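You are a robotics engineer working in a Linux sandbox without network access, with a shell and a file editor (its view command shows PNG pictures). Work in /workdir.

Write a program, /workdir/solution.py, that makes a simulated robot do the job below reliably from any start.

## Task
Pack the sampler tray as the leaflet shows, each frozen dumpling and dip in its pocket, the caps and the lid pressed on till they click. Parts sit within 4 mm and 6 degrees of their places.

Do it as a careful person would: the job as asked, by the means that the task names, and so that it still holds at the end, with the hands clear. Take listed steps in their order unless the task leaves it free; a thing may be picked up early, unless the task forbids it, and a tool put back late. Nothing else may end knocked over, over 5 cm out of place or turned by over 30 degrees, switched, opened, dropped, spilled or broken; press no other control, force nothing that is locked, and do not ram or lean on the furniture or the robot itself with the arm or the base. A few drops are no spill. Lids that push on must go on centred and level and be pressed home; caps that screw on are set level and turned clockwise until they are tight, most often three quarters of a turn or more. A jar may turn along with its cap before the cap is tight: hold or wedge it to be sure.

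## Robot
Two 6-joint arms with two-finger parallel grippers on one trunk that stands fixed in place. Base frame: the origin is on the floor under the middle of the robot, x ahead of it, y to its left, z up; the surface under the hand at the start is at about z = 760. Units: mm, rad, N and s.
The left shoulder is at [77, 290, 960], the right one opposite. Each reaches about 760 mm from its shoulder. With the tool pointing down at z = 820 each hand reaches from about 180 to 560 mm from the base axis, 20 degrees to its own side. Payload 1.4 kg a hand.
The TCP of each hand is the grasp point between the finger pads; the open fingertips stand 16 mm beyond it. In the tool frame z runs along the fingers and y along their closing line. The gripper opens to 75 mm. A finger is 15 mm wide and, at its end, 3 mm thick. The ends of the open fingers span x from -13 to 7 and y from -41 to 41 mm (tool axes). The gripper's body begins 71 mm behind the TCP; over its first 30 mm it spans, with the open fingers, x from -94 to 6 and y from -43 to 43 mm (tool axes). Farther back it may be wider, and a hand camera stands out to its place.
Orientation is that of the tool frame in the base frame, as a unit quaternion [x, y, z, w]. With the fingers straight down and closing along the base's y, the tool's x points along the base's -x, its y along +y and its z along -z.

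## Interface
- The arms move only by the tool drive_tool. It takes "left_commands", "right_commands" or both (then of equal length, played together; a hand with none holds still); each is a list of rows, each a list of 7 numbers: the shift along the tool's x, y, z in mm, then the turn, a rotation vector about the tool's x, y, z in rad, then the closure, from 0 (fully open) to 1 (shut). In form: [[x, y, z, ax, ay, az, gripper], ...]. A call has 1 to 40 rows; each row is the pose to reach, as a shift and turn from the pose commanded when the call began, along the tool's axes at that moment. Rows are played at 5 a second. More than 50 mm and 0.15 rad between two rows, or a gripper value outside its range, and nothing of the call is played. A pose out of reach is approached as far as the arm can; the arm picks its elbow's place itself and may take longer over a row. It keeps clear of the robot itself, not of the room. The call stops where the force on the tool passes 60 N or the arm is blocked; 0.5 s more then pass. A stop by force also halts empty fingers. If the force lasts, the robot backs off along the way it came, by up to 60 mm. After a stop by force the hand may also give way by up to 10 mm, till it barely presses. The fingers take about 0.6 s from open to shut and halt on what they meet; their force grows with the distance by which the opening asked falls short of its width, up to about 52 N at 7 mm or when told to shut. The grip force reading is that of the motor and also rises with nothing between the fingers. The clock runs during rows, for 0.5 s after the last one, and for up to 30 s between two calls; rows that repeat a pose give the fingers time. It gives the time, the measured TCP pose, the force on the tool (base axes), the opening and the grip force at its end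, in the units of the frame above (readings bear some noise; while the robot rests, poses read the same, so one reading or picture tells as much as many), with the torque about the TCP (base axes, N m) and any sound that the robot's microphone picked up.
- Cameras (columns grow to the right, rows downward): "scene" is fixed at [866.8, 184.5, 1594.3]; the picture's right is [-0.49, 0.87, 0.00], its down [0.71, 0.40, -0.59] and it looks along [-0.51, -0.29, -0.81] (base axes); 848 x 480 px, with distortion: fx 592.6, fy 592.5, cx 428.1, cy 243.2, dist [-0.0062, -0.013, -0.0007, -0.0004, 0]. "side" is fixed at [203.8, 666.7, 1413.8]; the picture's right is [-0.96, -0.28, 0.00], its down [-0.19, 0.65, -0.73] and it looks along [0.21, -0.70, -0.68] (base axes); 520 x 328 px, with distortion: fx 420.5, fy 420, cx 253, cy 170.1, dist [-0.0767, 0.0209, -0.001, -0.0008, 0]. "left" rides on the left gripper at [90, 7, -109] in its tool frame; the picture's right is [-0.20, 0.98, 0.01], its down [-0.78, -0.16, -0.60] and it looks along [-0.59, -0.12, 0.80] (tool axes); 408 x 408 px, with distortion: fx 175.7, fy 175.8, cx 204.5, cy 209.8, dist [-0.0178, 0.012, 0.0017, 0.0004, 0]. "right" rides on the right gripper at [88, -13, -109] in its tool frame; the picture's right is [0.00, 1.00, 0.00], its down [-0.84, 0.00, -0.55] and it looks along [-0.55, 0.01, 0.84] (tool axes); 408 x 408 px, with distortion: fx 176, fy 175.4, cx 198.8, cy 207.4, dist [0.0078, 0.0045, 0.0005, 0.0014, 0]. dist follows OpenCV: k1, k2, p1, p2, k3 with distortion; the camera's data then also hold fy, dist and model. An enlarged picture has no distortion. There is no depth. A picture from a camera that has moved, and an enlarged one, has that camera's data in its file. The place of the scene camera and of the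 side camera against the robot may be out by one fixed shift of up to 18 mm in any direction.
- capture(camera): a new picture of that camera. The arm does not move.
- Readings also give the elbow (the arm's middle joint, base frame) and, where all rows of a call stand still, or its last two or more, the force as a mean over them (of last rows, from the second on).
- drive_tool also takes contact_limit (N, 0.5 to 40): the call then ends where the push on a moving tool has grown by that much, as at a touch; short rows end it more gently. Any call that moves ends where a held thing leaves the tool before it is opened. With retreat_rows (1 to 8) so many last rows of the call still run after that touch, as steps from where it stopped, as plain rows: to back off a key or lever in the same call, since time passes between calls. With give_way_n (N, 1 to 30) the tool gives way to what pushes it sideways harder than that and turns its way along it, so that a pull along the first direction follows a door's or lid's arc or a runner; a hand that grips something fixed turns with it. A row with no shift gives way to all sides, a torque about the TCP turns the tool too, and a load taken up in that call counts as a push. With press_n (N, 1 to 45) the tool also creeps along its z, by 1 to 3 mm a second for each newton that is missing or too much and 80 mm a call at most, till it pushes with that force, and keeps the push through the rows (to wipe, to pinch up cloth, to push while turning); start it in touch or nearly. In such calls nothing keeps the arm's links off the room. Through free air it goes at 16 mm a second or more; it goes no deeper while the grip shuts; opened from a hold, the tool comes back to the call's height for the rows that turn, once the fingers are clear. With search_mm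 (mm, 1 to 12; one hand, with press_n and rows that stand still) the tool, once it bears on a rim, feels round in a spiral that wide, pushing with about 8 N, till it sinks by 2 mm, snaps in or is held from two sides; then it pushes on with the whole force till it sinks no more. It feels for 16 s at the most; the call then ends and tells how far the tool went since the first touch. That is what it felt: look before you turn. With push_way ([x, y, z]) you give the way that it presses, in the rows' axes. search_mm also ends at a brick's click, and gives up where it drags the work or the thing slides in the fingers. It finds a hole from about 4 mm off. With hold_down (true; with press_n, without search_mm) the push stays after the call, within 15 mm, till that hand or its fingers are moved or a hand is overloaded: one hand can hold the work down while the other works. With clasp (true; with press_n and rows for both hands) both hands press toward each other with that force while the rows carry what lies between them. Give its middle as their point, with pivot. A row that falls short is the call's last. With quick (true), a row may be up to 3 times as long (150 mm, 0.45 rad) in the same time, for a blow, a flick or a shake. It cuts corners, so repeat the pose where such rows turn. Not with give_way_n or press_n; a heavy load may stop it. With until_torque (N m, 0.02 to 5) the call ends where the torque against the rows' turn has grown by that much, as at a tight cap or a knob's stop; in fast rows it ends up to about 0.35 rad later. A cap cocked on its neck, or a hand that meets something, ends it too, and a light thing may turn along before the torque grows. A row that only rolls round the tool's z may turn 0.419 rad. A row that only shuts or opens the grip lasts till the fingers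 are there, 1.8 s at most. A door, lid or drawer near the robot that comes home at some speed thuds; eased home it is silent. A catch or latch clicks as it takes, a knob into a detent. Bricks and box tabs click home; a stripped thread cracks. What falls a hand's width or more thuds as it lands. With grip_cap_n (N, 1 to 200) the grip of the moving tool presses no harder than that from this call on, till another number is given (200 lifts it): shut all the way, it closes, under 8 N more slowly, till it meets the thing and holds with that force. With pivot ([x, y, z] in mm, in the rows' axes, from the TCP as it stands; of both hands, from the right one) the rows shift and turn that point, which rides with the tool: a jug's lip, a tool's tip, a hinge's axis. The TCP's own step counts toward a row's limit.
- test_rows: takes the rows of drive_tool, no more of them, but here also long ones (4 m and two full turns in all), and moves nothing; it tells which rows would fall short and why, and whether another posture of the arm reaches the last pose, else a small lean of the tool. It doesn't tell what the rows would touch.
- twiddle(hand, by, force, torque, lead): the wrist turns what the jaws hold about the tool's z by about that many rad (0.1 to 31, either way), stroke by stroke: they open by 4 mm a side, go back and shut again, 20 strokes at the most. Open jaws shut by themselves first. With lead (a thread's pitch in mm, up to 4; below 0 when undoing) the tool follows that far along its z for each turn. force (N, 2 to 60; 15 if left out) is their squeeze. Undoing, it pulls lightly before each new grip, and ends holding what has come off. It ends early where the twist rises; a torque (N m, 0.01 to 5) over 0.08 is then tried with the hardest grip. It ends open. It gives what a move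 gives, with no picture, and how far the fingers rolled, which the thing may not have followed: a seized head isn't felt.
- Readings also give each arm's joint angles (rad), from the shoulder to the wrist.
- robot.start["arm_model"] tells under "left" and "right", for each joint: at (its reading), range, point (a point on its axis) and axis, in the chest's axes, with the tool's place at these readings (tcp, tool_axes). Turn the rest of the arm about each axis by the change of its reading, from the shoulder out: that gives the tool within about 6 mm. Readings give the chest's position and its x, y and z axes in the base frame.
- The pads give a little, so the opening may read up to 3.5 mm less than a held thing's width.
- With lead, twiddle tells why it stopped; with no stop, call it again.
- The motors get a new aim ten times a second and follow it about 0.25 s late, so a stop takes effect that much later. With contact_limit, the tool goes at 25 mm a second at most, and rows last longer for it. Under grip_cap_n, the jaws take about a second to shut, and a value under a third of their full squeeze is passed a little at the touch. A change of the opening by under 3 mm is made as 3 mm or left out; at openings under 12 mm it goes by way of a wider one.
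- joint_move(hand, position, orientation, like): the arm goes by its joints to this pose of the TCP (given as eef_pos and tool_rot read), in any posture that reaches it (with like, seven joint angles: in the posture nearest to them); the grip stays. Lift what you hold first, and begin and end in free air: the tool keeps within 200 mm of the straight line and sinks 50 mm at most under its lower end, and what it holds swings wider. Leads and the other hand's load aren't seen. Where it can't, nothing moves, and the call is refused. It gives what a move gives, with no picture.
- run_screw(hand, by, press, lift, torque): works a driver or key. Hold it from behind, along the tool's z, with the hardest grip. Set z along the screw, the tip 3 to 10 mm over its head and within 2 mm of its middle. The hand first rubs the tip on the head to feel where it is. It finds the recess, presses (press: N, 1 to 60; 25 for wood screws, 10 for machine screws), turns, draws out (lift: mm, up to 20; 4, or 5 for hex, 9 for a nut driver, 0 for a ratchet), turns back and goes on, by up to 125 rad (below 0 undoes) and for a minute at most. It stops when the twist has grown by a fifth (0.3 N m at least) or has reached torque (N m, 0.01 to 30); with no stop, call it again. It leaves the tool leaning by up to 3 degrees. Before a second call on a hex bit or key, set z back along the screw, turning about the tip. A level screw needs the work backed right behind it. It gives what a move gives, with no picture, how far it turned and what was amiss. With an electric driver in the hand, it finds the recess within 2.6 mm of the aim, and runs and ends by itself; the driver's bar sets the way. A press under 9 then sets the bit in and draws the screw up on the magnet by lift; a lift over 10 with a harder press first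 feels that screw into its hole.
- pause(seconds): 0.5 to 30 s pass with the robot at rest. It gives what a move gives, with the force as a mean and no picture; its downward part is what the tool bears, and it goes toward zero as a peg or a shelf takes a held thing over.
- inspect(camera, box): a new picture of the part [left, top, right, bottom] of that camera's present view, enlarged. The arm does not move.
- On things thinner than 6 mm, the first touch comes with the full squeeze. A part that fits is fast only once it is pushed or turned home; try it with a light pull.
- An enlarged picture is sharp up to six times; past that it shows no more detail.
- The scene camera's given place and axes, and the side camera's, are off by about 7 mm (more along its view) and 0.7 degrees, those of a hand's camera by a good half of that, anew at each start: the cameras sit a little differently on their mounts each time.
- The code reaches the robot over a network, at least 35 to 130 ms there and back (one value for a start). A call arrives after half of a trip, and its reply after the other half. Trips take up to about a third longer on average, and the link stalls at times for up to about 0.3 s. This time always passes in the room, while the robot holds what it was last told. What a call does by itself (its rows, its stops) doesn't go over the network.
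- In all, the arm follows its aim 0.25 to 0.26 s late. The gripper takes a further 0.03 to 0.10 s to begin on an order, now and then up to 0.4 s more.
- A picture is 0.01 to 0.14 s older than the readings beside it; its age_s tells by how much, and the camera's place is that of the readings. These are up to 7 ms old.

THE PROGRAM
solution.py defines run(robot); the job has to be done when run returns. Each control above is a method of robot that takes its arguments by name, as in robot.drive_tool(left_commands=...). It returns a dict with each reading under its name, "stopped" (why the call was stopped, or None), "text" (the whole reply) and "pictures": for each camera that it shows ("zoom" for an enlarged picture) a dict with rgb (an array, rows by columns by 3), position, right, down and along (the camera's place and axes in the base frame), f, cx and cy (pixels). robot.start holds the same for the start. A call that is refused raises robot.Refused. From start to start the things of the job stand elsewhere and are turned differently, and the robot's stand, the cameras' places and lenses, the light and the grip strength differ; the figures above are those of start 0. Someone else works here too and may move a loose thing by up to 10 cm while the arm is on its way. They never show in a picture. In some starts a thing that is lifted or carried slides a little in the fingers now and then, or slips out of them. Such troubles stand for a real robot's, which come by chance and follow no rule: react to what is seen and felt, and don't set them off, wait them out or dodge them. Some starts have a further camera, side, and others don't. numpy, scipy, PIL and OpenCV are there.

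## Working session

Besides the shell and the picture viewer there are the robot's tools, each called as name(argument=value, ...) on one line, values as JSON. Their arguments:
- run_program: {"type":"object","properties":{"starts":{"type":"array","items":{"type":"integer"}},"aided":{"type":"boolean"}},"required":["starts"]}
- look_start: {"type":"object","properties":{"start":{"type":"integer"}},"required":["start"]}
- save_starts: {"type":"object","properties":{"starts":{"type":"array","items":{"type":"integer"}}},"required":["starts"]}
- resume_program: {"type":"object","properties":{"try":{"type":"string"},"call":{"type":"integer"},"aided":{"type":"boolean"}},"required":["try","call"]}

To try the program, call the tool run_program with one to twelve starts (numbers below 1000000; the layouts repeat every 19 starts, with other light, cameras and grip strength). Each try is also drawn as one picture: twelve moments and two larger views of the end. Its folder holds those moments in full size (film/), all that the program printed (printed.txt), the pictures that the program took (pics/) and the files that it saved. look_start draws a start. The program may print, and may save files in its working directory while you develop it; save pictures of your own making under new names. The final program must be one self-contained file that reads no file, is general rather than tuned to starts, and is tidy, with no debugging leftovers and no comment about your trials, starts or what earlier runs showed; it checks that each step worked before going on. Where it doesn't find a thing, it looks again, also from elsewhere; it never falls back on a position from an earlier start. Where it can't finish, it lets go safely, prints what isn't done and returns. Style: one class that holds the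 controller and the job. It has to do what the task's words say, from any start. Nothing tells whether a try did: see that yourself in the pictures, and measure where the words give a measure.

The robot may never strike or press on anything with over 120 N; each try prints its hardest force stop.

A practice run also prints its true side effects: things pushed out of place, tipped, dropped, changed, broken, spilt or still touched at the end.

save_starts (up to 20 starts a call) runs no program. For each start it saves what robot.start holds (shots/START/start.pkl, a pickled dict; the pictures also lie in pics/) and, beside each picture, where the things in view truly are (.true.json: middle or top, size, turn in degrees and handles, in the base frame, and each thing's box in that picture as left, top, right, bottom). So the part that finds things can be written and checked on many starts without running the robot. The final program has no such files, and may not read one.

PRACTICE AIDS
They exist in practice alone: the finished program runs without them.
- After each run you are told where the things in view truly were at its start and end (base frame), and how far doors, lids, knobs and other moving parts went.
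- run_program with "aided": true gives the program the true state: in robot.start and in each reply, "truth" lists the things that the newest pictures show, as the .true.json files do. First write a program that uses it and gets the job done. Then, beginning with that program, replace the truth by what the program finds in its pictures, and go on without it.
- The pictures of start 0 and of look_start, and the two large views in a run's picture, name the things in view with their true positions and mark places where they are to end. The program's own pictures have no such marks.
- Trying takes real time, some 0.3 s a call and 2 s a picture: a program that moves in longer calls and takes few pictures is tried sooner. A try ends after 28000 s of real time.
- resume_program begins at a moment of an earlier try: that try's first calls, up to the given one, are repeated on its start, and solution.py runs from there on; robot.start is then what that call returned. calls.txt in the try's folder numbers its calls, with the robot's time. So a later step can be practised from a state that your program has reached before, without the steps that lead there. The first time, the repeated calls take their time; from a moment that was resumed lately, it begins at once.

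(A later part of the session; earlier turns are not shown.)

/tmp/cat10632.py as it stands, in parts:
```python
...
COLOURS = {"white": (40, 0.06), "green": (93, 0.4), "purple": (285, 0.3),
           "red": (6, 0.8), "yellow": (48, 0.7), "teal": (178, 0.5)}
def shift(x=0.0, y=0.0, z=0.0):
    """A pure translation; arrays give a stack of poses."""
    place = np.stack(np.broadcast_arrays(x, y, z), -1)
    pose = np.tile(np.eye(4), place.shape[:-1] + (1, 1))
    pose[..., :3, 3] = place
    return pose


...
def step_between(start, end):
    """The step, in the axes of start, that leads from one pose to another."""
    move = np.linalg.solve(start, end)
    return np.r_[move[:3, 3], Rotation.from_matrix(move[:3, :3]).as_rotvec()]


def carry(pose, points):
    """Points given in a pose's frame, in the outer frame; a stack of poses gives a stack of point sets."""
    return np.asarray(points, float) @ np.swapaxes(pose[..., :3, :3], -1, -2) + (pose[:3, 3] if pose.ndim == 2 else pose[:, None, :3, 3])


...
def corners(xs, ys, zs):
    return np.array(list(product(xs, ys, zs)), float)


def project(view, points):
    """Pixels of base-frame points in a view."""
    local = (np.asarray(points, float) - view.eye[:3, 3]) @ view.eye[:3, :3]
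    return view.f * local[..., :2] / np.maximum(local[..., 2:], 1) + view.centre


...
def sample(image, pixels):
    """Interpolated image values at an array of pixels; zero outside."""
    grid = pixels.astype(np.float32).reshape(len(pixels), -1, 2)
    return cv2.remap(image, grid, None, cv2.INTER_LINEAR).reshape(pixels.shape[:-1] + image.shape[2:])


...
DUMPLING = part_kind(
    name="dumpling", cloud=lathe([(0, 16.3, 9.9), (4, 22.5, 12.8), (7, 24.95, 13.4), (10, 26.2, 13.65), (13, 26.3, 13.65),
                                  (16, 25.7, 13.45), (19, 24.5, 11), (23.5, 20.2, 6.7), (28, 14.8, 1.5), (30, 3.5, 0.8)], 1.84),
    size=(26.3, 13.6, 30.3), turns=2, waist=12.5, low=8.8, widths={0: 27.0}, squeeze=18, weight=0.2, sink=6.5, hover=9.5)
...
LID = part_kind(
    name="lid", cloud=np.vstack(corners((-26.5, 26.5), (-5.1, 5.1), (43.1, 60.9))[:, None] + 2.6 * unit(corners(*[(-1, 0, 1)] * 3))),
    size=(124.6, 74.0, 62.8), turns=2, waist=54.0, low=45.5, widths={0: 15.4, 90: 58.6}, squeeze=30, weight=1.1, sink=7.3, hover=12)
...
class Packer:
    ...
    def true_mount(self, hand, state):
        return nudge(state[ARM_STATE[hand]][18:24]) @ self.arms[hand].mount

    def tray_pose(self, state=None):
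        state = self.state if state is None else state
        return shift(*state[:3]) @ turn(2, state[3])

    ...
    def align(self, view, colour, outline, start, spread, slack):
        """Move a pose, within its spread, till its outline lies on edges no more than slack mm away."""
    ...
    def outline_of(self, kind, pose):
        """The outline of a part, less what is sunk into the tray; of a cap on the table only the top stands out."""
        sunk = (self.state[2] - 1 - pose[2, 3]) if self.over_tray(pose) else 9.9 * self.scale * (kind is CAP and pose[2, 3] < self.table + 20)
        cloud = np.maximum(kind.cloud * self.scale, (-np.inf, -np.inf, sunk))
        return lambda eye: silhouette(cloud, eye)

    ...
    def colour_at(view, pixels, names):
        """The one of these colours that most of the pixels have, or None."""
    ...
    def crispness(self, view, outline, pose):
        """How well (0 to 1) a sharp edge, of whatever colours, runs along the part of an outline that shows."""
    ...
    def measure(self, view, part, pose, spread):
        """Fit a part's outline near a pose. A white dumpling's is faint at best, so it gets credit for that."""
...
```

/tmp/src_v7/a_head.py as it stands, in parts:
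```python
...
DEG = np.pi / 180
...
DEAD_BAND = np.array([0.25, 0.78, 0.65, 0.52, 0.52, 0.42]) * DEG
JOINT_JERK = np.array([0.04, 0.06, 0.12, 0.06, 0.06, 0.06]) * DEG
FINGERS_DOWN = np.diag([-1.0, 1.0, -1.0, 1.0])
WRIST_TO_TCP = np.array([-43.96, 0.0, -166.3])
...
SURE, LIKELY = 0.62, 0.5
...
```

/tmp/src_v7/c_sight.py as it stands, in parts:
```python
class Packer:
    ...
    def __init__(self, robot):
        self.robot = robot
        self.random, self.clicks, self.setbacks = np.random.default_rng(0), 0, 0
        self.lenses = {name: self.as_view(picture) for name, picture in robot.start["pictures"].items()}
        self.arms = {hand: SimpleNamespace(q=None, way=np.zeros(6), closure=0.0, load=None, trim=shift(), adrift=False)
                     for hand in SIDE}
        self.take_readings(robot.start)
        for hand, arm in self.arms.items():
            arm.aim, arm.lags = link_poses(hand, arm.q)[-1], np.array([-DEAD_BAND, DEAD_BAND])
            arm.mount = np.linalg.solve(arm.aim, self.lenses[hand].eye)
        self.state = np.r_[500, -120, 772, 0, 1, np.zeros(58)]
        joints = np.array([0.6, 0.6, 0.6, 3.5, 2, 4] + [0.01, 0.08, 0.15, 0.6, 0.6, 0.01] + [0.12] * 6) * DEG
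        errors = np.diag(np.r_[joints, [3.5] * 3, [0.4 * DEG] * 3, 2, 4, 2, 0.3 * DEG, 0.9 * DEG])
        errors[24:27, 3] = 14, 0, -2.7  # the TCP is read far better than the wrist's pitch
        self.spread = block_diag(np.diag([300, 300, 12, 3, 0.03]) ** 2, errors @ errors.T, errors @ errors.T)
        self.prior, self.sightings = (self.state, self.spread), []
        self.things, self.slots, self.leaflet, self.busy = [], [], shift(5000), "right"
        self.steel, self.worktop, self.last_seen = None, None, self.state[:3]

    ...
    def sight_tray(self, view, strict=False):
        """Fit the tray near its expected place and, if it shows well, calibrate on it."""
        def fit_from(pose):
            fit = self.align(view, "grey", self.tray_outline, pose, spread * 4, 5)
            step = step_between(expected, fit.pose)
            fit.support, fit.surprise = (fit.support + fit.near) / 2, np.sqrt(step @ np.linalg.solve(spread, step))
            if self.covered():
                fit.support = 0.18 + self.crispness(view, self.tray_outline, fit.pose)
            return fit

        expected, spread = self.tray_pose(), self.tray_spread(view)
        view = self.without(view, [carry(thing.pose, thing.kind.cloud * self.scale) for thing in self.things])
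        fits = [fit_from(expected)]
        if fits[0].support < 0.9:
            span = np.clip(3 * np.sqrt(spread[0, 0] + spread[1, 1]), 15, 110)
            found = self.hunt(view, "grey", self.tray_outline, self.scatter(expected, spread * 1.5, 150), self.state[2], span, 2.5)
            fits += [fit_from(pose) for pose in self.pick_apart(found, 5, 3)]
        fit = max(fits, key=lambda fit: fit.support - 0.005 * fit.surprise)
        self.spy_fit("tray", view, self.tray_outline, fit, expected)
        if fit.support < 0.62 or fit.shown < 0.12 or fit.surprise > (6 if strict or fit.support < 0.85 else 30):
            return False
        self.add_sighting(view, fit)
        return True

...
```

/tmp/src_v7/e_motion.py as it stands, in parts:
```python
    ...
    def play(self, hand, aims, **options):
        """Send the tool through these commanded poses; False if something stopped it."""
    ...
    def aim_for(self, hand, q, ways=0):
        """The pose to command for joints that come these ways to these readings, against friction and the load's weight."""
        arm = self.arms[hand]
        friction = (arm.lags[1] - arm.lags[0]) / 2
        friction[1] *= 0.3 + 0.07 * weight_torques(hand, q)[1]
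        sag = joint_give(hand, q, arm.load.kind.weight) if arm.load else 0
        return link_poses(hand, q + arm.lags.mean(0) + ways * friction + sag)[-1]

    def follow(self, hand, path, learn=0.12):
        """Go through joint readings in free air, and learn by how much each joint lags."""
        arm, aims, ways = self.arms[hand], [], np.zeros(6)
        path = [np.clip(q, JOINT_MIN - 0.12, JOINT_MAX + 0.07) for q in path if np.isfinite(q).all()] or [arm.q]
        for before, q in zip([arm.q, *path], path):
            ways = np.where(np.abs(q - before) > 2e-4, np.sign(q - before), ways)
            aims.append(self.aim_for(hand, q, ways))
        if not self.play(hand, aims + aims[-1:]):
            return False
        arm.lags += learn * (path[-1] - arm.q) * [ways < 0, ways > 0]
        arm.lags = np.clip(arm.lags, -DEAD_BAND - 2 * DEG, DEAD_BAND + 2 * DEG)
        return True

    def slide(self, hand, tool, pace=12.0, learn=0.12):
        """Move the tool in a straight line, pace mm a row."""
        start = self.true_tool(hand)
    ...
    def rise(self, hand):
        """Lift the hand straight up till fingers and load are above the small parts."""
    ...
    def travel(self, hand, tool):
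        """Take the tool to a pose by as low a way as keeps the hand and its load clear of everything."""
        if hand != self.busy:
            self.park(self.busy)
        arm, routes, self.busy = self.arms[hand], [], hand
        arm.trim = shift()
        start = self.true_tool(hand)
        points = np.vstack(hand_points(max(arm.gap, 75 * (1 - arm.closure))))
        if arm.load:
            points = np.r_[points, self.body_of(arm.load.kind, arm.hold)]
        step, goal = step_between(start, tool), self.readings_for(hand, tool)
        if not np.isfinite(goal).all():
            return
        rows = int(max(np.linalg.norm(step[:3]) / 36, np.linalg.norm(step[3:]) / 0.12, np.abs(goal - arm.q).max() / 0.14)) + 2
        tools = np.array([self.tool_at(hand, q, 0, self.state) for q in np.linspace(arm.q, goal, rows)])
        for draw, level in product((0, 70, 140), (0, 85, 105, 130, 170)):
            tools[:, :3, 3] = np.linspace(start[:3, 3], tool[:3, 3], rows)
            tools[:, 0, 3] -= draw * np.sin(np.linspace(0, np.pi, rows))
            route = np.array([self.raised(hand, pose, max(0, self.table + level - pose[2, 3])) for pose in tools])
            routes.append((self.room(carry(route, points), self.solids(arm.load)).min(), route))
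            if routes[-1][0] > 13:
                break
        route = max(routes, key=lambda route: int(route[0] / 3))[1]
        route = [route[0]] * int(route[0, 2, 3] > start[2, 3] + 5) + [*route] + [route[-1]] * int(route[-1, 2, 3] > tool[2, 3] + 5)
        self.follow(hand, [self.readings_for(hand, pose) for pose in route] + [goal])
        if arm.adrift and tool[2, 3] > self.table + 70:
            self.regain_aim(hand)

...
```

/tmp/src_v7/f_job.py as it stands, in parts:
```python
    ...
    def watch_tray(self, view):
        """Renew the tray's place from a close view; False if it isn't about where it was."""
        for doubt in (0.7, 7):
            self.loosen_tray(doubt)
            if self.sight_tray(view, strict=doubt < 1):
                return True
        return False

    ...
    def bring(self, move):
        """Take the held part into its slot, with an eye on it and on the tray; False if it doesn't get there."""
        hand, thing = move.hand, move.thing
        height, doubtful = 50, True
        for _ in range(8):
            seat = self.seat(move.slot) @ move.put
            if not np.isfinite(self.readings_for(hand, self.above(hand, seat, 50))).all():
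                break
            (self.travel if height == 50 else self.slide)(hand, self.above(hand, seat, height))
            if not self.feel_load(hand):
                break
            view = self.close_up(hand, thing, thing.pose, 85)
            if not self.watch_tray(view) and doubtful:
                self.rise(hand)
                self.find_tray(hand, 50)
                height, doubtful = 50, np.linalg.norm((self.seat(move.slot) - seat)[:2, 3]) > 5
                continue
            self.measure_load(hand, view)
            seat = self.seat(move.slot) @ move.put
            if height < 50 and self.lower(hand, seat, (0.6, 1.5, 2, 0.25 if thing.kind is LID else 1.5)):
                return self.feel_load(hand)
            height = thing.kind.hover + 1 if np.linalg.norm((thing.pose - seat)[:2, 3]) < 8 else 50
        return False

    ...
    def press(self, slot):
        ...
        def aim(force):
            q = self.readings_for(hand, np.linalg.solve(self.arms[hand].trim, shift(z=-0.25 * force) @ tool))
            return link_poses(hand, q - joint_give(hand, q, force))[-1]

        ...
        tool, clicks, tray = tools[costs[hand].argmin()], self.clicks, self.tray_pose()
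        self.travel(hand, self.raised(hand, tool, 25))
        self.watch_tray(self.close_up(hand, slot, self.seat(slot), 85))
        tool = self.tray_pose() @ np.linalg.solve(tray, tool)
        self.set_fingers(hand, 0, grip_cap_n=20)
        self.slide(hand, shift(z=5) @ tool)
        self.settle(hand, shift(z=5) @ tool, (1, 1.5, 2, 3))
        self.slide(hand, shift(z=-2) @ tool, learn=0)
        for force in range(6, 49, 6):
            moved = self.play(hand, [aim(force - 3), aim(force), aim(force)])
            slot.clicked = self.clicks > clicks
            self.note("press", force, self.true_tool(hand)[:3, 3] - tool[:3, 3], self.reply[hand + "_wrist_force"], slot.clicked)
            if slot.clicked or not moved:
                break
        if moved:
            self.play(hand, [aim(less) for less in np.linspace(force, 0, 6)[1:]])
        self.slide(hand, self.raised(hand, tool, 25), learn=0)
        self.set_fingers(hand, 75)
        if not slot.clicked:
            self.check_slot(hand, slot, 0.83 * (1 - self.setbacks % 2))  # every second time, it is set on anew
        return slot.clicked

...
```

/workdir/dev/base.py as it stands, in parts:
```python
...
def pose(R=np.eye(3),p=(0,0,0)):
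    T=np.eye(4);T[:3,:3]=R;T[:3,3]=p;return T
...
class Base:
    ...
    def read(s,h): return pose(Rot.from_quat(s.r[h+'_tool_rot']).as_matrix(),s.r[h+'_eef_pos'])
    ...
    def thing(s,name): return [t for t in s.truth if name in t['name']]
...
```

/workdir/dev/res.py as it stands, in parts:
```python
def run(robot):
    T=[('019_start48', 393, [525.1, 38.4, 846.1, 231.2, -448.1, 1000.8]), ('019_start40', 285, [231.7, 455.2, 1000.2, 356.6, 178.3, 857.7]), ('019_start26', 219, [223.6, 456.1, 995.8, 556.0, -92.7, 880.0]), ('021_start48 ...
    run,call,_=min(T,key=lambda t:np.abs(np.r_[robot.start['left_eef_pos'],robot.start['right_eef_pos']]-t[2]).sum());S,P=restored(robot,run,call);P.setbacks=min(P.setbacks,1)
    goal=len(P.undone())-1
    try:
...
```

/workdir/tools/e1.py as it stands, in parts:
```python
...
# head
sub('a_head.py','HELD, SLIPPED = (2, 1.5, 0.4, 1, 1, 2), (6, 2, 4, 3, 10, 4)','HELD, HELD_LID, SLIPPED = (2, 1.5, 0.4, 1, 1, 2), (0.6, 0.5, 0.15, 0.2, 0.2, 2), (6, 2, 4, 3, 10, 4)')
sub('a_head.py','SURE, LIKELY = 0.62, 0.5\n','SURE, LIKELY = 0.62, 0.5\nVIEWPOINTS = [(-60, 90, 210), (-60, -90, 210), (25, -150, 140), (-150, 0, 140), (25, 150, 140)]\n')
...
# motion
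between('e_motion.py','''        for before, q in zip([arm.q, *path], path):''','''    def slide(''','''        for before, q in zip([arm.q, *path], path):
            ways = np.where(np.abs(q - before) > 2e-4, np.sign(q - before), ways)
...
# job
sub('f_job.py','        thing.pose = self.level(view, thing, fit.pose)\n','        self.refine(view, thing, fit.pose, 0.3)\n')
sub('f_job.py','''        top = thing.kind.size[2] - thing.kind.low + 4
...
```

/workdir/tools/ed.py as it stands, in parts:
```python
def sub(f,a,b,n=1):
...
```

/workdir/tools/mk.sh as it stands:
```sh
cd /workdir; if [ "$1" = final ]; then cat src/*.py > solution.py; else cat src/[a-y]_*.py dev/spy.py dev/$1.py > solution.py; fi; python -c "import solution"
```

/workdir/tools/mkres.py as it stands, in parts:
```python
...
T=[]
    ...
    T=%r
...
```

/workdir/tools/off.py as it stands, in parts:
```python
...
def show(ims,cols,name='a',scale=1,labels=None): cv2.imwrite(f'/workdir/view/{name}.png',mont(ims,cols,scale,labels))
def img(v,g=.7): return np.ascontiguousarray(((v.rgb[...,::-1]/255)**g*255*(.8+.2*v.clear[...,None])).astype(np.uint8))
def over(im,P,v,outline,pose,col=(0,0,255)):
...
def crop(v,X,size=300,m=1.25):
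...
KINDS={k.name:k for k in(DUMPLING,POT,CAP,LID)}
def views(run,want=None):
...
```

```bash
cd /workdir/tools && cat off.py ed.py; for r in 58 59 60 63 64 66 67 68 69 71 72; do n=$(grep -n "STEP 13" ../runs/026_start$r/notes.txt | head -1 | cut -d: -f1); echo $r $(tail -n +$n ../runs/026_start$r/notes.txt | grep " tray sup" | awk '{print $2":"$5"/"$7}'); done
```

```text
import sys,glob,pickle,time,os
os.environ['OMP_NUM_THREADS']='1';os.environ['OPENBLAS_NUM_THREADS']='1'
sys.path[:0]=['/workdir/tools']
from mont import mont
for f in sorted(glob.glob('/workdir/src/[a-y]_*.py')): SRC=globals().get('SRC','')+open(f).read()
open('/tmp/cat%d.py'%os.getpid(),'w').write(SRC)
exec(compile(SRC,'/tmp/cat%d.py'%os.getpid(),'exec'))
cv2.setNumThreads(1)
np.set_printoptions(precision=2,suppress=True,linewidth=170)
def load(run): return pickle.load(open(glob.glob(f'/workdir/runs/{run}')[0]+'/log.pkl','rb'))
def pics(L,tag=None,c=None): return [e for e in L['log'] if e['kind']=='pic' and tag in(None,e['tag']) and c in(None,e['c'])]
def show(ims,cols,name='a',scale=1,labels=None): cv2.imwrite(f'/workdir/view/{name}.png',mont(ims,cols,scale,labels))
def img(v,g=.7): return np.ascontiguousarray(((v.rgb[...,::-1]/255)**g*255*(.8+.2*v.clear[...,None])).astype(np.uint8))
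def over(im,P,v,outline,pose,col=(0,0,255)):
    _,px,n=P.draw(v,outline,pose)
    for a,b in zip(np.clip(px,-999,9999),n): cv2.line(im,tuple(np.int32(a*16)),tuple(np.int32((a+1.5*b)*16)),col,1,cv2.LINE_AA,4)
    return im
def replay(L,P):
    for e in L['log']:
        if e['kind']=='move': P.take_readings(e['r'])
        else: yield e,P.develop(e['c'],e['pic'])
def calibrated(run,tags=None):
    """Packer with final calibration, views with eyes refined on the tray, truth mapped into its frame."""
    L=load('006_start'+run);P=Packer(SimpleNamespace(start=L['start']));P.state,P.spread=pickle.load(open(f'/workdir/runs/006_start{run}/state.pkl','rb'));V=[]
    for e,v in replay(L,P):
        if tags and e['tag'] not in tags: continue
        v.tag=e['tag'];v.c=e['c'];v.good=False
        if v.hand:
            f=P.align(v,'grey',P.tray_outline,P.tray_pose(),P.tray_spread(v),3)
            if f.support>.7 and f.shown>.3: v.eye=P.tray_pose()@np.linalg.solve(f.pose,v.eye);v.good=True
        V.append(v)
    T=[t for t in L['start']['truth'] if 'tilt' in t];tr=[t for t in T if 'black' in t['name']][0]
    for t in T: t['pose']=shift(*(np.array(t['centre'][:2])-tr['centre'][:2]+P.state[:2]),P.table+t['foot_top_z'][0]-tr['foot_top_z'][0])@turn(2,t['yaw']*DEG)
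    return P,V,T
def crop(v,X,size=300,m=1.25):
    px=project(v,X);c=(px.min(0)+px.max(0))/2;r=np.ptp(px,axis=0).max()/2*m;k=size/2/r
    A=np.array([[k,0,size/2-k*c[0]],[0,k,size/2-k*c[1]]])
    return SimpleNamespace(**{**vars(v),'rgb':np.clip(cv2.warpAffine(v.rgb,A,(size,size),flags=cv2.INTER_CUBIC),0,255),'clear':cv2.warpAffine(v.clear,A,(size,size)),'tints':cv2.warpAffine(v.tints,A,(size,size)),'f':v.f*k,'centre':A@[*v.centre,1],'guides':{}})
RUNS='20 22 24 26 27 28 29 31 32 34 37'.split()
def cached(r):
    s,V,T=pickle.load(open(f'/tmp/views{r}.pkl','rb'));P=Packer.__new__(Packer);P.state=s;P.random=np.random.default_rng(0);P.things=[]
    return P,[SimpleNamespace(**{**v,**{k:np.float32(v[k]) for k in('rgb','tints','clear')}}) for v in V],T
def grey(g,k): return cv2.cvtColor(np.uint8(np.clip(128+(g-np.median(g))*k,0,255)),cv2.COLOR_GRAY2BGR)
KINDS={k.name:k for k in(DUMPLING,POT,CAP,LID)}
def views(run,want=None):
    L=load(run);P=Packer(SimpleNamespace(start=L['start']));P.note=lambda*a:0;P.spy_fit=lambda*a:0;P.L=L
    for n,e in enumerate(L['log']):
        if e['kind']=='move': P.take_readings(e['r']) if 'left_eef_pos' in e['r'] else 0
        elif want is None or want(n+1,e): P.state=e['state'];v=P.develop(e['c'],e['pic']);v.eye=e['eye'].copy();v.n=n+1;yield P,e,v
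def scat(x,y,c,xl=None,yl=None,size=300,title=''):
    im=np.full((size,size,3),255,np.uint8);x=np.asarray(x,float);y=np.asarray(y,float);xl=xl or(x.min()-1e-3,x.max()+1e-3);yl=yl or(y.min()-1e-3,y.max()+1e-3)
    X=lambda v:np.int32((v-xl[0])/(xl[1]-xl[0])*size);Y=lambda v:np.int32((yl[1]-v)/(yl[1]-yl[0])*size)
    for lim,ax in((xl,0),(yl,1)):
        s=10**np.floor(np.log10((lim[1]-lim[0])/2.5));s*=1 if (lim[1]-lim[0])/s<10 else 2 if (lim[1]-lim[0])/s<16 else 5
        for v in np.arange(np.ceil(lim[0]/s),lim[1]/s)*s:
            a,b=((X(v),0),(X(v),size)) if ax==0 else ((0,Y(v)),(size,Y(v)));cv2.line(im,a,b,(215,)*3 if abs(v)>1e-9 else (120,)*3);cv2.putText(im,'%g'%round(v,4),(X(v)+1,size-3) if ax==0 else (1,Y(v)-2),0,.33,(0,0,0))
    for a,b,k in zip(X(x),Y(y),np.broadcast_to(c,(len(x),3))): cv2.circle(im,(int(a),int(b)),1 if len(x)>400 else 2,[int(v) for v in k],-1)
    cv2.putText(im,title,(30,12),0,.45,(0,120,0));return cv2.rectangle(im,(0,0),(size-1,size-1),(0,0,0))
def sheet(ims,cols,name='a'):
    ims=list(ims)+[ims[0]*0]*(-len(ims)%cols);cv2.imwrite(f'/workdir/view/{name}.png',np.vstack([np.hstack(ims[i:i+cols]) for i in range(0,len(ims),cols)]))
def ports():
    G={}
    for d in pickle.load(open('/tmp/port.pkl','rb')):
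        v=SimpleNamespace(**{**d['v'],**{k:np.float32(d['v'][k]) for k in('rgb','tints','clear')}});g=G.setdefault((d['run'][9:],d['i']),SimpleNamespace(name=d['run'][9:]+'.%d'%d['i'],t=d['t'],p=d['p'],state=d['state'],V=[],colour=d['t']['name'].split()[1]));g.V.append(v)
    return list(G.values())
def bare(state):
    P=Packer.__new__(Packer);P.state=state;P.random=np.random.default_rng(0);P.things=[];P.slots=[];P.note=P.spy_fit=lambda*a:0;return P
def sub(f,a,b,n=1):
    f=f if '/' in f else '/workdir/src/'+f
    s=open(f).read();assert s.count(a)>=1,(f,a);assert n==0 or s.count(a)==1,('many',f,a);open(f,'w').write(s.replace(a,b))
def between(f,a,z,b):
    f=f if '/' in f else '/workdir/src/'+f
    s=open(f).read();i=s.index(a);j=s.index(z,i+1) if z else len(s);open(f,'w').write(s[:i]+b+s[j:])
58 #626:0.78/0.99 #627:0.75/0.58 #628:0.79/0.84 #629:0.78/0.59 #630:0.85/0.64 #631:0.80/0.64 #632:0.79/0.78 #633:0.89/0.47 #634:0.81/0.78 #635:0.83/0.86 #648:0.75/0.87 #650:0.72/0.86 #659:0.75/0.84 #662:0.71/0.82
59 #587:0.78/0.99 #588:0.72/0.77 #589:0.79/0.89 #592:0.74/0.69 #595:0.80/0.66 #606:0.83/0.53 #607:0.85/0.68 #608:0.85/0.61 #609:0.85/0.82 #610:0.86/0.58 #611:0.88/0.70 #612:0.93/0.70 #625:0.96/0.51 #627:0.93/0.49 #638:0.94/0.62 #640:0.86/0.99 #641:0.86/0.76 #642:0.92/0.88 #643:0.94/0.67 #644:0.94/0.80 #645:0.94/0.66 #646:0.86/0.72 #647:0.94/0.62 #648:0.87/0.80 #649:0.92/0.88 #661:1.00/0.61 #663:0.95/0.62 #672:0.86/0.71 #674:0.85/0.82
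60 #586:0.84/0.97 #587:0.82/0.77 #588:0.83/0.93 #589:0.86/0.77 #590:0.88/0.82 #591:0.90/0.75 #592:0.87/0.74 #593:0.92/0.67 #594:0.88/0.82 #595:0.92/0.91 #610:1.06/0.65 #612:1.03/0.64 #618:0.92/0.75 #620:0.85/0.91
63 #629:0.81/0.98 #630:0.77/0.89 #631:0.81/0.94 #632:0.88/0.76 #633:0.86/0.87 #634:0.93/0.75 #635:0.84/0.82 #636:0.95/0.72 #637:0.86/0.90 #638:0.90/0.92 #655:0.97/0.71 #657:0.98/0.70 #662:0.90/0.80 #664:0.78/0.95
64 #680:0.86/1.00 #681:0.79/0.74 #682:0.82/0.90 #683:0.84/0.67 #684:0.82/0.80 #685:0.83/0.71 #686:0.82/0.88 #687:0.85/0.66 #690:0.85/0.63 #691:0.84/0.79 #692:0.83/0.90 #706:0.76/0.98 #708:0.73/0.86 #717:0.72/0.88 #719:0.77/0.97
66 #592:0.89/1.00 #593:0.86/0.73 #594:0.88/0.90 #595:0.92/0.64 #596:0.89/0.79 #597:0.93/0.67 #598:0.86/0.69 #599:0.93/0.62 #600:0.86/0.80 #601:0.91/0.87 #621:1.01/0.63 #623:0.95/0.61 #628:0.91/0.76 #630:0.81/0.92
67 #489:0.88/0.97 #490:0.88/0.78 #491:0.88/0.88 #492:0.91/0.70 #493:0.88/0.80 #494:0.92/0.71 #495:0.91/0.87 #496:0.90/0.70 #497:0.92/0.87 #500:0.86/0.73 #501:0.92/0.74 #518:0.64/0.68 #520:0.58/0.78 #520:0.58/0.78 #523:0.30/0.85 #526:0.44/0.29 #529:0.47/0.88 #532:0.44/0.61 #535:0.56/0.39 #538:0.49/0.92 #541:0.48/1.00 #544:0.60/0.46 #547:0.43/0.45
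68 #614:0.87/1.00 #615:0.83/0.85 #616:0.86/0.94 #617:0.94/0.67 #618:0.88/0.94 #619:0.93/0.72 #620:0.86/0.85 #621:0.94/0.74 #622:0.87/0.85 #623:0.91/0.93 #637:1.03/0.68 #639:0.98/0.61 #649:0.90/0.71 #651:0.82/0.93
69 #646:0.87/1.00 #647:0.82/0.64 #648:0.85/0.87 #649:0.85/0.62 #650:0.83/0.70 #651:0.88/0.69 #652:0.87/0.85 #653:0.90/0.57 #654:0.87/0.80 #655:0.91/0.88 #669:1.01/0.69 #671:0.97/0.73 #680:0.90/0.83 #682:0.86/0.95
71 #586:0.91/1.00 #587:0.86/0.83 #588:0.89/0.91 #589:0.92/0.66 #590:0.93/0.91 #591:0.94/0.67 #592:0.92/0.80 #593:0.96/0.62 #594:0.92/0.83 #595:0.94/0.88 #607:0.82/0.65 #609:0.75/0.65 #619:0.73/0.66 #632:0.74/0.79 #634:0.74/0.96
72 #680:0.83/1.00 #681:0.73/0.57 #682:0.79/0.78 #683:0.77/0.58 #684:0.83/0.61 #685:0.82/0.60 #686:0.81/0.74 #687:0.88/0.47 #688:0.83/0.72 #689:0.86/0.86 #720:0.88/1.00 #721:0.87/0.80 #722:0.88/0.91 #723:0.90/0.71 #724:0.89/0.83 #725:0.91/0.68 #726:0.88/0.80 #727:0.90/0.61 #728:0.87/0.83 #729:0.88/0.98 #742:0.82/0.78 #744:0.75/0.87 #755:0.77/0.84 #757:0.83/0.94
```

```bash
cd /workdir/tools && cat > t_cov.py <<'E'
from off import *
import re
for d in sorted(glob.glob('/workdir/runs/026*')):
  run=os.path.basename(d);N=open(d+'/notes.txt').read()
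  if 'held_teallid' not in N: continue
  first=int(re.findall(r'#(\d+) +held_teallid',N)[0]);ns={int(n) for n in re.findall(r'#(\d+) +tray sup',N) if int(n)>first};ns=sorted(ns)[:6 if '67' in run else 3];out=''
  for P,e,v in views(run,lambda n,e:n in ns):
    sn=pickle.loads(P.L['snaps'][max(k for k in P.L['snaps'] if k<v.n)]);P.slots=sn['slots'];P.things=[];P.covered=lambda:True
    for s in P.slots: s.kind=KINDS[s.kind.name]
    def score(pose):
      f=P.align(v,'grey',P.tray_outline,pose,np.diag([5,5,2,.01,.01,.05])**2,5)
      c=[]
      for s in P.slots:
        if s.kind is DUMPLING:
          px=project(v,carry(f.pose@s.lies,corners(range(-12,13,6),(-5,0,5),[16])))
          if sample(v.clear,px).min()>.99: c.append(P.colour_at(v,px,COLOURS)==s.colour)
      return P.crispness(v,P.tray_outline,f.pose),np.mean(c) if c else 0
    r=score(P.tray_pose());W=np.array([score(P.tray_pose()@shift(x*P.scale,y*P.scale)) for x,y in product((-61.5,0,61.5),(-43.9,0,43.9)) if x or y])
    out+=' | %.2f %.2f w %.2f %.2f'%(*r,*W[(W@(1,.3)).argmax()])
  print(run[-2:],out,flush=True)
E
python t_cov.py
```

```text
58  | 0.56 1.00 w 0.46 1.00 | 0.54 0.88 w 0.44 0.67 | 0.56 0.71 w 0.44 1.00
59  | 0.72 1.00 w 0.63 0.80 | 0.69 1.00 w 0.62 0.75 | 0.68 0.88 w 0.56 0.60
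60  | 0.77 1.00 w 0.60 0.80 | 0.74 0.86 w 0.56 0.50 | 0.73 0.71 w 0.67 0.00
63  | 0.72 1.00 w 0.59 0.67 | 0.71 0.86 w 0.58 0.50 | 0.71 0.88 w 0.50 0.50
64  | 0.58 1.00 w 0.50 1.00 | 0.51 1.00 w 0.43 1.00 | 0.52 0.75 w 0.46 1.00
66  | 0.74 0.88 w 0.64 0.75 | 0.71 0.78 w 0.60 0.60 | 0.72 0.71 w 0.54 0.60
67  | 0.44 1.00 w 0.40 1.00 | 0.39 0.88 w 0.33 1.00 | 0.25 0.56 w 0.23 0.40 | 0.24 0.25 w 0.21 0.50 | 0.47 0.71 w 0.32 0.67 | 0.24 0.43 w 0.22 0.38
68  | 0.77 1.00 w 0.63 0.67 | 0.72 1.00 w 0.54 0.60 | 0.72 0.86 w 0.50 0.50
69  | 0.79 0.88 w 0.63 0.75 | 0.72 0.78 w 0.52 0.60 | 0.70 0.75 w 0.66 0.00
71  | 0.57 0.88 w 0.51 0.75 | 0.52 0.86 w 0.53 0.60 | 0.50 0.86 w 0.51 0.60
72  | 0.67 1.00 w 0.41 0.67 | 0.71 1.00 w 0.46 1.00 | 0.71 1.00 w 0.45 0.80
```

```bash
cd /workdir/runs && for d in 017* 018* 019* 026*; do s=$(grep " tray sup" $d/notes.txt | awk '$5<0.62{print $2":"$5"/"$7"/"$9}' | head -8 | tr '\n' ' '); [ -n "$s" ] && echo $d $s; done
```

```text
017_start24 #475:0.61/0.34/0.3 #494:0.51/0.25/1.0 #494:0.51/0.25/1.0 #498:0.54/0.29/2.2 #498:0.55/0.28/1.6 #500:0.61/0.29/1.1 #577:0.51/0.25/1.6 #577:0.51/0.25/1.4
017_start26 #402:0.61/0.50/3.2 #402:0.61/0.50/2.9
018_start24 #218:0.61/0.34/1.0 #218:0.61/0.34/0.3 #222:0.61/0.39/1.2 #222:0.61/0.39/0.4 #299:0.60/0.29/2.7 #299:0.60/0.30/2.1
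019_start24 #475:0.61/0.26/1.5 #475:0.61/0.26/1.6 #479:0.61/0.26/1.6 #587:0.60/0.82/1.9 #587:0.60/0.82/1.1 #590:0.37/0.93/0.6 #593:0.48/0.45/0.8 #596:0.60/1.00/0.3
019_start43 #632:0.60/0.32/8.9 #636:0.61/0.44/2.0 #643:0.61/0.43/0.8 #713:0.58/0.74/1.4 #713:0.58/0.74/0.3 #716:0.36/0.87/0.3 #719:0.55/0.42/0.4 #722:0.54/0.98/0.8
026_start59 #270:0.18/0.60/3.7
026_start62 #389:0.52/0.35/1.9 #389:0.53/0.34/1.6 #396:0.55/0.34/2.7 #396:0.55/0.34/1.6 #404:0.61/0.48/0.8 #418:0.55/0.23/1.6 #418:0.55/0.23/1.6 #422:0.55/0.23/1.6
026_start67 #520:0.58/0.78/1.3 #520:0.58/0.78/1.2 #523:0.30/0.85/1.2 #526:0.44/0.29/0.4 #529:0.47/0.88/1.5 #532:0.44/0.61/0.2 #535:0.56/0.39/2.9 #538:0.49/0.92/0.5
026_start71 #454:0.60/0.47/1.6 #460:0.54/0.32/3.5 #460:0.54/0.32/2.6
```

```bash
cd /workdir/tools && python - <<'E'
from ed import *
sub('c_sight.py','if fit.support < 0.62 or fit.shown','if fit.support < (LIKELY if strict else SURE) or fit.shown')
sub('f_job.py','''        for force in range(6, 49, 6):
            moved = self.play(hand, [aim(force - 3), aim(force), aim(force)])
''','''        for force in range(6, 55, 6):
            pulse = [aim(part) for part in range(min(force, STEADY_PUSH), force + 1, 6)]
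            moved = self.play(hand, pulse + pulse[::-1])
''')
sub('f_job.py','np.linspace(force, 0, 6)[1:]','np.linspace(min(force, STEADY_PUSH), 0, 5)[1:]')
sub('a_head.py','''FINGERS_DOWN = np''','''ELBOW_FOLD = np.array([0, -0.5, 1, -0.5, 0, 0])
STEADY_PUSH = 24  # at full reach, a harder push has to be brief, or the arm counts as blocked
FINGERS_DOWN = np''')
sub('e_motion.py','q + arm.lags.mean(0) + ways * friction + sag)','q + arm.lags.mean(0) + ways * friction + sag - arm.stray * ELBOW_FOLD)')
sub('e_motion.py','''        arm.lags = np.clip(arm.lags, -DEAD_BAND - 2 * DEG, DEAD_BAND + 2 * DEG)
''','''        arm.lags = np.clip(arm.lags, -DEAD_BAND - 2 * DEG, DEAD_BAND + 2 * DEG)
        stray = (arm.q - path[-1])[2]
        if not ways[2] and abs(stray) > 0.2 * DEG:
            arm.stray += learn * (stray + np.sign(stray) * DEAD_BAND[2])
''')
sub('e_motion.py','and learn by how much each joint lags."""','and learn by how much each joint lags and the elbow strays unbidden."""')
sub('e_motion.py','''        arm.trim = shift()
''','''        arm.trim, arm.stray = shift(), 0.0
''')
sub('c_sight.py','trim=shift(), adrift=False','trim=shift(), stray=0.0, adrift=False')
sub('f_job.py','''            if not self.watch_tray(view) and doubtful:
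                self.rise(hand)
''','''            doubtful = not self.watch_tray(view) and doubtful
            if doubtful and thing.kind is LID:
                break
            if doubtful:
                self.rise(hand)
''')
E
sh n.sh 026_start67 500 516 . 150 | grep -v check; sh n.sh 026_start67 548 580 . 150;  python mkres.py 3 26:62:404 26:67:501
```

```text
#500 tray sup 0.86 shown 0.73 sur 1.7 [-0.9 0.5 0.1 -0.1 0. 0.1] 
#501 tray sup 0.92 shown 0.74 sur 0.7 [ 0.1 0. 0.1 -0. 0. 0. ] 
#501 MOVE right [ 590. -222. 763.] yaw 90 lean -0 pitch 42 cost 3.3 to slot
#504 confirm_teallid sup 0.94 shown 1.00 sur 0.3 [ 0. 0.4 0.4 -0. -0.1 0.2] sc 0.88 fit-true [ 0.1 -0.3 -0.5] yaw 1 tilt 0
#506 settle 1 [ 1.2 1.5 0.8 -0.4 0.3 0.2] 
#507 confirm_teallid sup 0.85 shown 1.00 sur 0.5 [-0.7 -0.3 -0.3 0.1 -0.1 0.1] sc 0.83 fit-true [-0.5 0. -0.8] yaw 1 tilt 0
#511 settle 3 [-0.9 -0.5 0.6 -0.1 -0.1 0. ] 
#513 confirm_teallid sup 0.88 shown 1.00 sur 0.9 [-0. -1.1 0.4 0.1 -0. -1. ] sc 0.86 fit-true [-0.9 -0.3 -0.6] yaw -0 tilt 0
#514 gripped 57.0 57.296410306991994 [-0.33 -1.38 0.2 -0. -0. -0. ]
#516 held_teallid sup 0.70 shown 0.72 sur 1.0 [ 0.4 -0.2 0.1 0.1 0. 0.2] sc 0.00 fit-true [-0.4 0.1 -0.7] yaw 1 tilt 0
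#554 settle 4 [-2.4 -0.4 -1.7 -0.1 -0.1 -0.1] 
#555 lower 0 [ 0.9 2.4 13.57 0.35 -0.01 0.02] [-1.4, -0.7, 3.8] 56.8
#556 lower 2 [ 1.15 3.56 12.27 0.68 -0.07 -0.02] [-0.7, 0.1, 3.4] 56.8
#557 lower 5 [ 1.18 4.54 11.51 1.05 -0.12 -0.04] [-2.2, -0.4, 4.2] 56.6
#558 eased [ 0.84 4.92 12.39 1.12 -0.04 0.03]
#559 opened [ 0.46 0.7 0.35 1.3 -0.16 0. ]Traceback (most recent call last):
  File "/workdir/tools/mkres.py", line 5, in <module>
    assert int(c) in L['snaps'];T.append((run,int(c),list(e['left_eef_pos'])+list(e['right_eef_pos'])))
           ^^^^^^^^^^^^^^^^^^^^
AssertionError
```

```bash
cd /workdir/tools && grep STEP ../runs/026_start67/notes.txt | tail -2; ls ../runs/026_start67/film; python - <<'E'
from off import *
ims=[];lab=[]
for P,e,v in views('026_start67',lambda n,e:n in(504,516,521,524,530,536,542,545,548)):
    ims.append(cv2.resize(img(v),(500,400)));lab.append(str(v.n))
f=sorted(glob.glob('/workdir/runs/026_start67/film/*'))[-1];ims.append(cv2.resize(cv2.imread(f),(500,400)));lab.append('end')
show(ims,3,labels=lab)
E
```

```text
679 #476 STEP 12 white cap
696 #486 STEP 13 teal lid
00_0s.png
01_43s.png
02_72s.png
03_110s.png
04_143s.png
05_206s.png
06_256s.png
07_354s.png
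08_438s.png
09_616s.png
10_719s.png
11_831s.png
```

View /workdir/runs/026_start67/film.png

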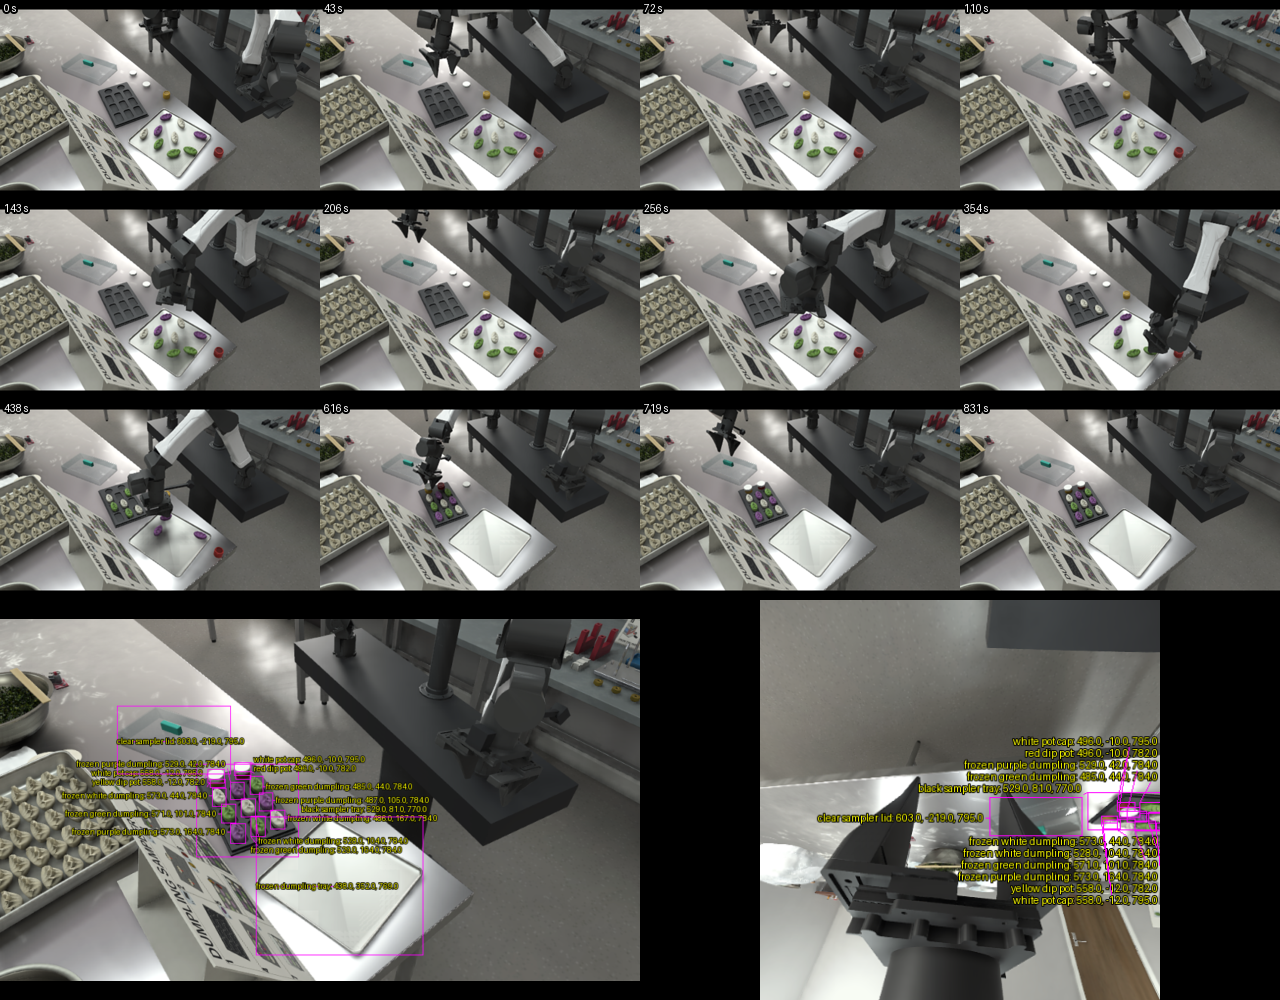

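View /workdir/view/a.png

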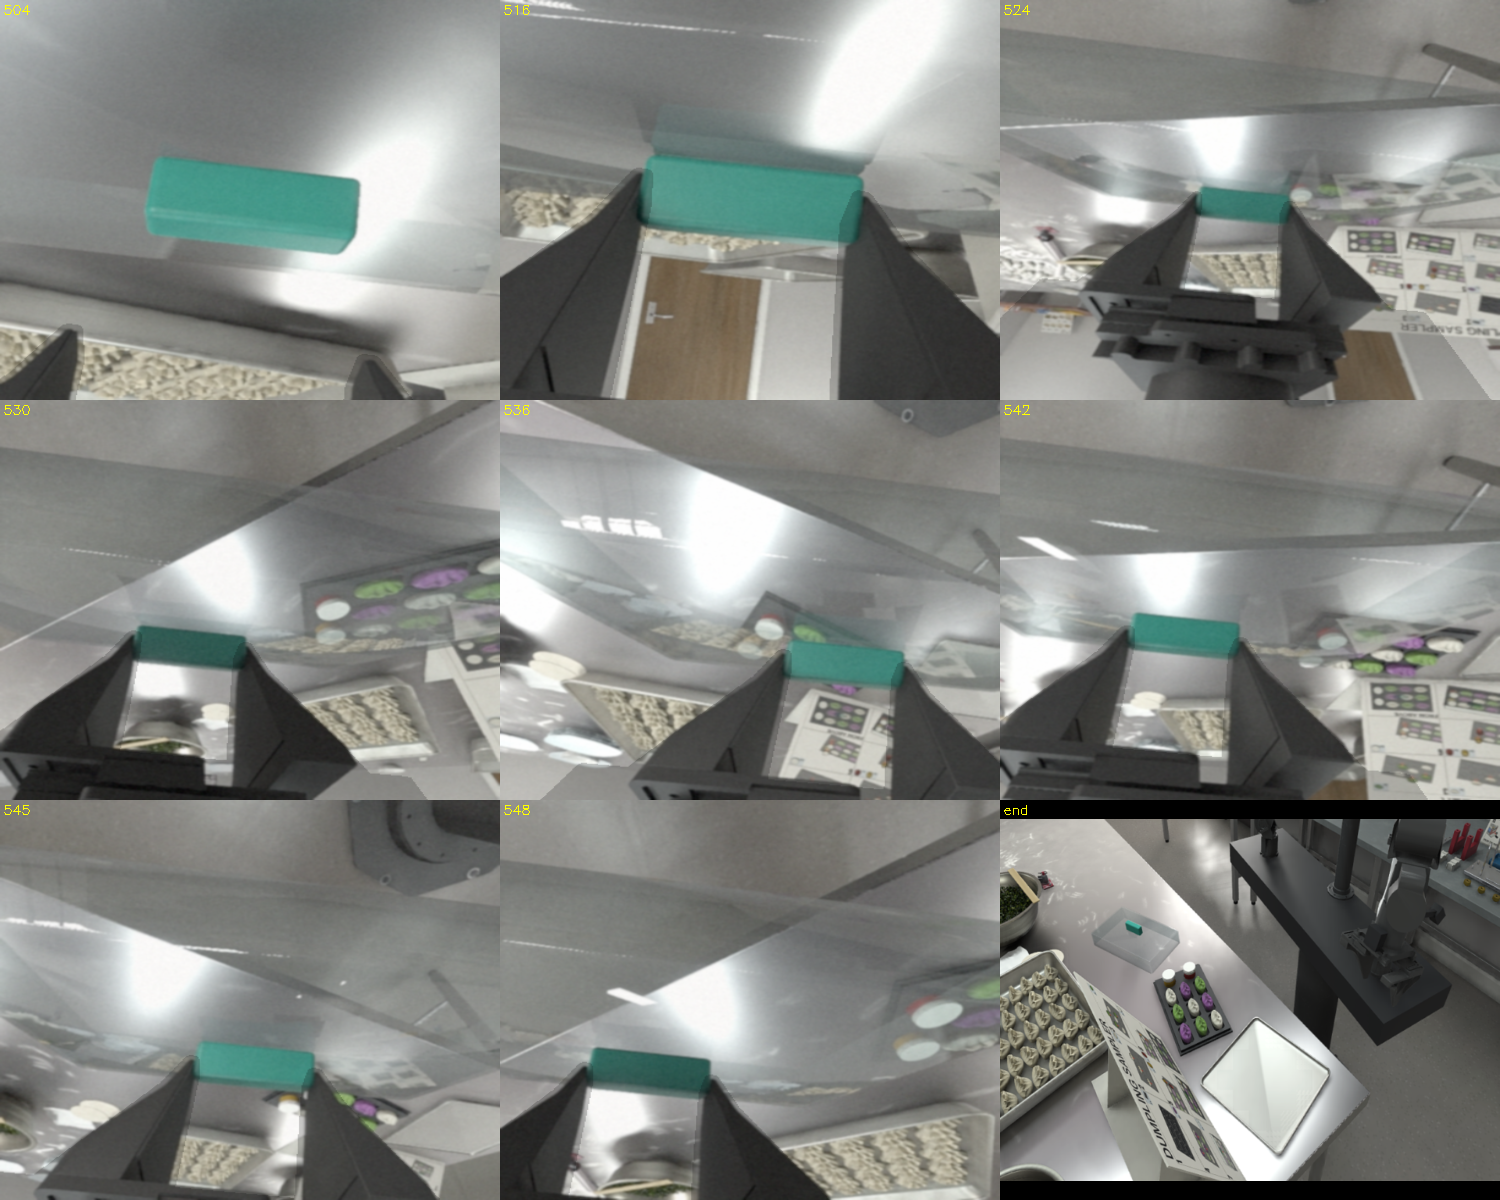

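```bash
cd /workdir/tools && python - <<'E'
from off import *
hold=None;ims=[];lab=[]
for P,e,v in views('026_start67',lambda n,e:n in(516,518,520,524,530,536,542,548)):
    tool=v.eye@np.linalg.inv(P.true_mount('right',P.state))
    if hold is None: hold=np.linalg.solve(tool,e['fits'][0]['pose'])
    f=P.measure(v,SimpleNamespace(kind=LID,colour='teal'),tool@hold,(1,10,3,15,1,2))
    s=step_between(tool@hold@shift(z=52),f.pose@shift(z=52))/[1,1,1,DEG,DEG,DEG];print(v.n,s,f.support)
    c=crop(v,carry(tool@hold,LID.cloud*P.scale),360);ims.append(over(img(c),P,c,P.outline_of(LID,shift(z=999)),tool@hold));lab.append(str(v.n))
show(ims,4,labels=lab)
E
python mkres.py 3 26:62:404 26:67:486
```

```text
516 [ 0.03 -0.13  0.01  1.83 -0.01 -0.16] 0.6890446187537734
518 [ 0.17  0.18 -0.16  2.63  0.01  0.16] 0.6603013640300129
520 [ 0.19  0.28 -0.21  2.13  0.04  0.06] 0.6543209656152009
524 [-0.02  0.15 -0.43 -1.8  -0.21  0.  ] 0.8922532411849834
530 [ 0.15  0.75 -0.35  1.02  0.08 -0.04] 0.9572571077643776
536 [ 0.29  1.07 -2.72  3.9   0.13 -0.01] 0.6564660371358062
542 [0.5  1.73 0.2  0.63 0.18 0.04] 0.06341550924815327
548 [ 0.24  4.16 -1.16 -4.73  0.06  0.01] 0.08878465084483739
```

resume_program(try="026_start62", call=404, aided=true)

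```text
start 62: the program ran to its end; ended at 822 s after 175 calls; force stops 0; side effects: none; picture: runs/028_start62/film.png
truly, at the start (base frame, mm): black sampler tray middle [518.0, 83.0, 762.0], turned -40.0 degrees; frozen white dumpling middle [225.0, 361.0, 775.0], turned -14.0 degrees; frozen white dumpling middle [337.0, 273.0, 775.0], turned -85.0 degrees; frozen white dumpling middle [255.0, 417.0, 775.0], turned 35.0 degrees; frozen green dumpling middle [295.0, 233.0, 775.0], turned 36.0 degrees; frozen green dumpling middle [313.0, 330.0, 775.0], turned 153.0 degrees; frozen green dumpling middle [407.0, 282.0, 775.0], turned -168.0 degrees; frozen purple dumpling middle [317.0, 441.0, 775.0], turned 130.0 degrees; frozen purple dumpling middle [373.0, 356.0, 775.0], turned -48.0 degrees; frozen purple dumpling middle [264.0, 293.0, 775.0], turned -43.0 degrees; red dip pot middle [393.0, -48.0, 769.0], turned 134.0 degrees; yellow dip pot middle [333.0, 127.0, 769.0], turned 123.0 degrees; white pot cap middle [416.0, -131.0, 761.0], turned -18.0 degrees; white pot cap middle [282.0, 120.0, 761.0], turned -93.0 degrees; clear sampler lid middle [656.0, -209.0, 786.0], turned -35.0 degrees; frozen dumpling tray middle [303.0, 339.0, 762.0], turned -63.0 degrees
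truly, at the end (base frame, mm): black sampler tray middle [529.0, 81.0, 762.0], turned -40.0 degrees; frozen white dumpling middle [440.0, 100.0, 776.0], turned -40.0 degrees; frozen white dumpling middle [583.0, 89.0, 776.0], turned -40.0 degrees; frozen white dumpling middle [511.0, 96.0, 776.0], turned -40.0 degrees; frozen green dumpling middle [467.0, 133.0, 776.0], turned -40.0 degrees; frozen green dumpling middle [539.0, 126.0, 776.0], turned 141.0 degrees; frozen green dumpling middle [531.0, 26.0, 776.0], turned 140.0 degrees; frozen purple dumpling middle [558.0, 57.0, 776.0], turned 140.0 degrees; frozen purple dumpling middle [494.0, 165.0, 776.0], turned -40.0 degrees; frozen purple dumpling middle [487.0, 63.0, 776.0], turned -40.0 degrees; red dip pot middle [580.0, 1.0, 774.0], turned 152.0 degrees; yellow dip pot middle [617.0, 46.0, 774.0], turned 126.0 degrees; white pot cap middle [580.0, 1.0, 787.0], turned 2.0 degrees; white pot cap middle [617.0, 46.0, 787.0], turned -32.0 degrees; clear sampler lid middle [529.0, 81.0, 791.0], turned -40.0 degrees; frozen dumpling tray middle [303.0, 339.0, 762.0], turned -63.0 degrees
```

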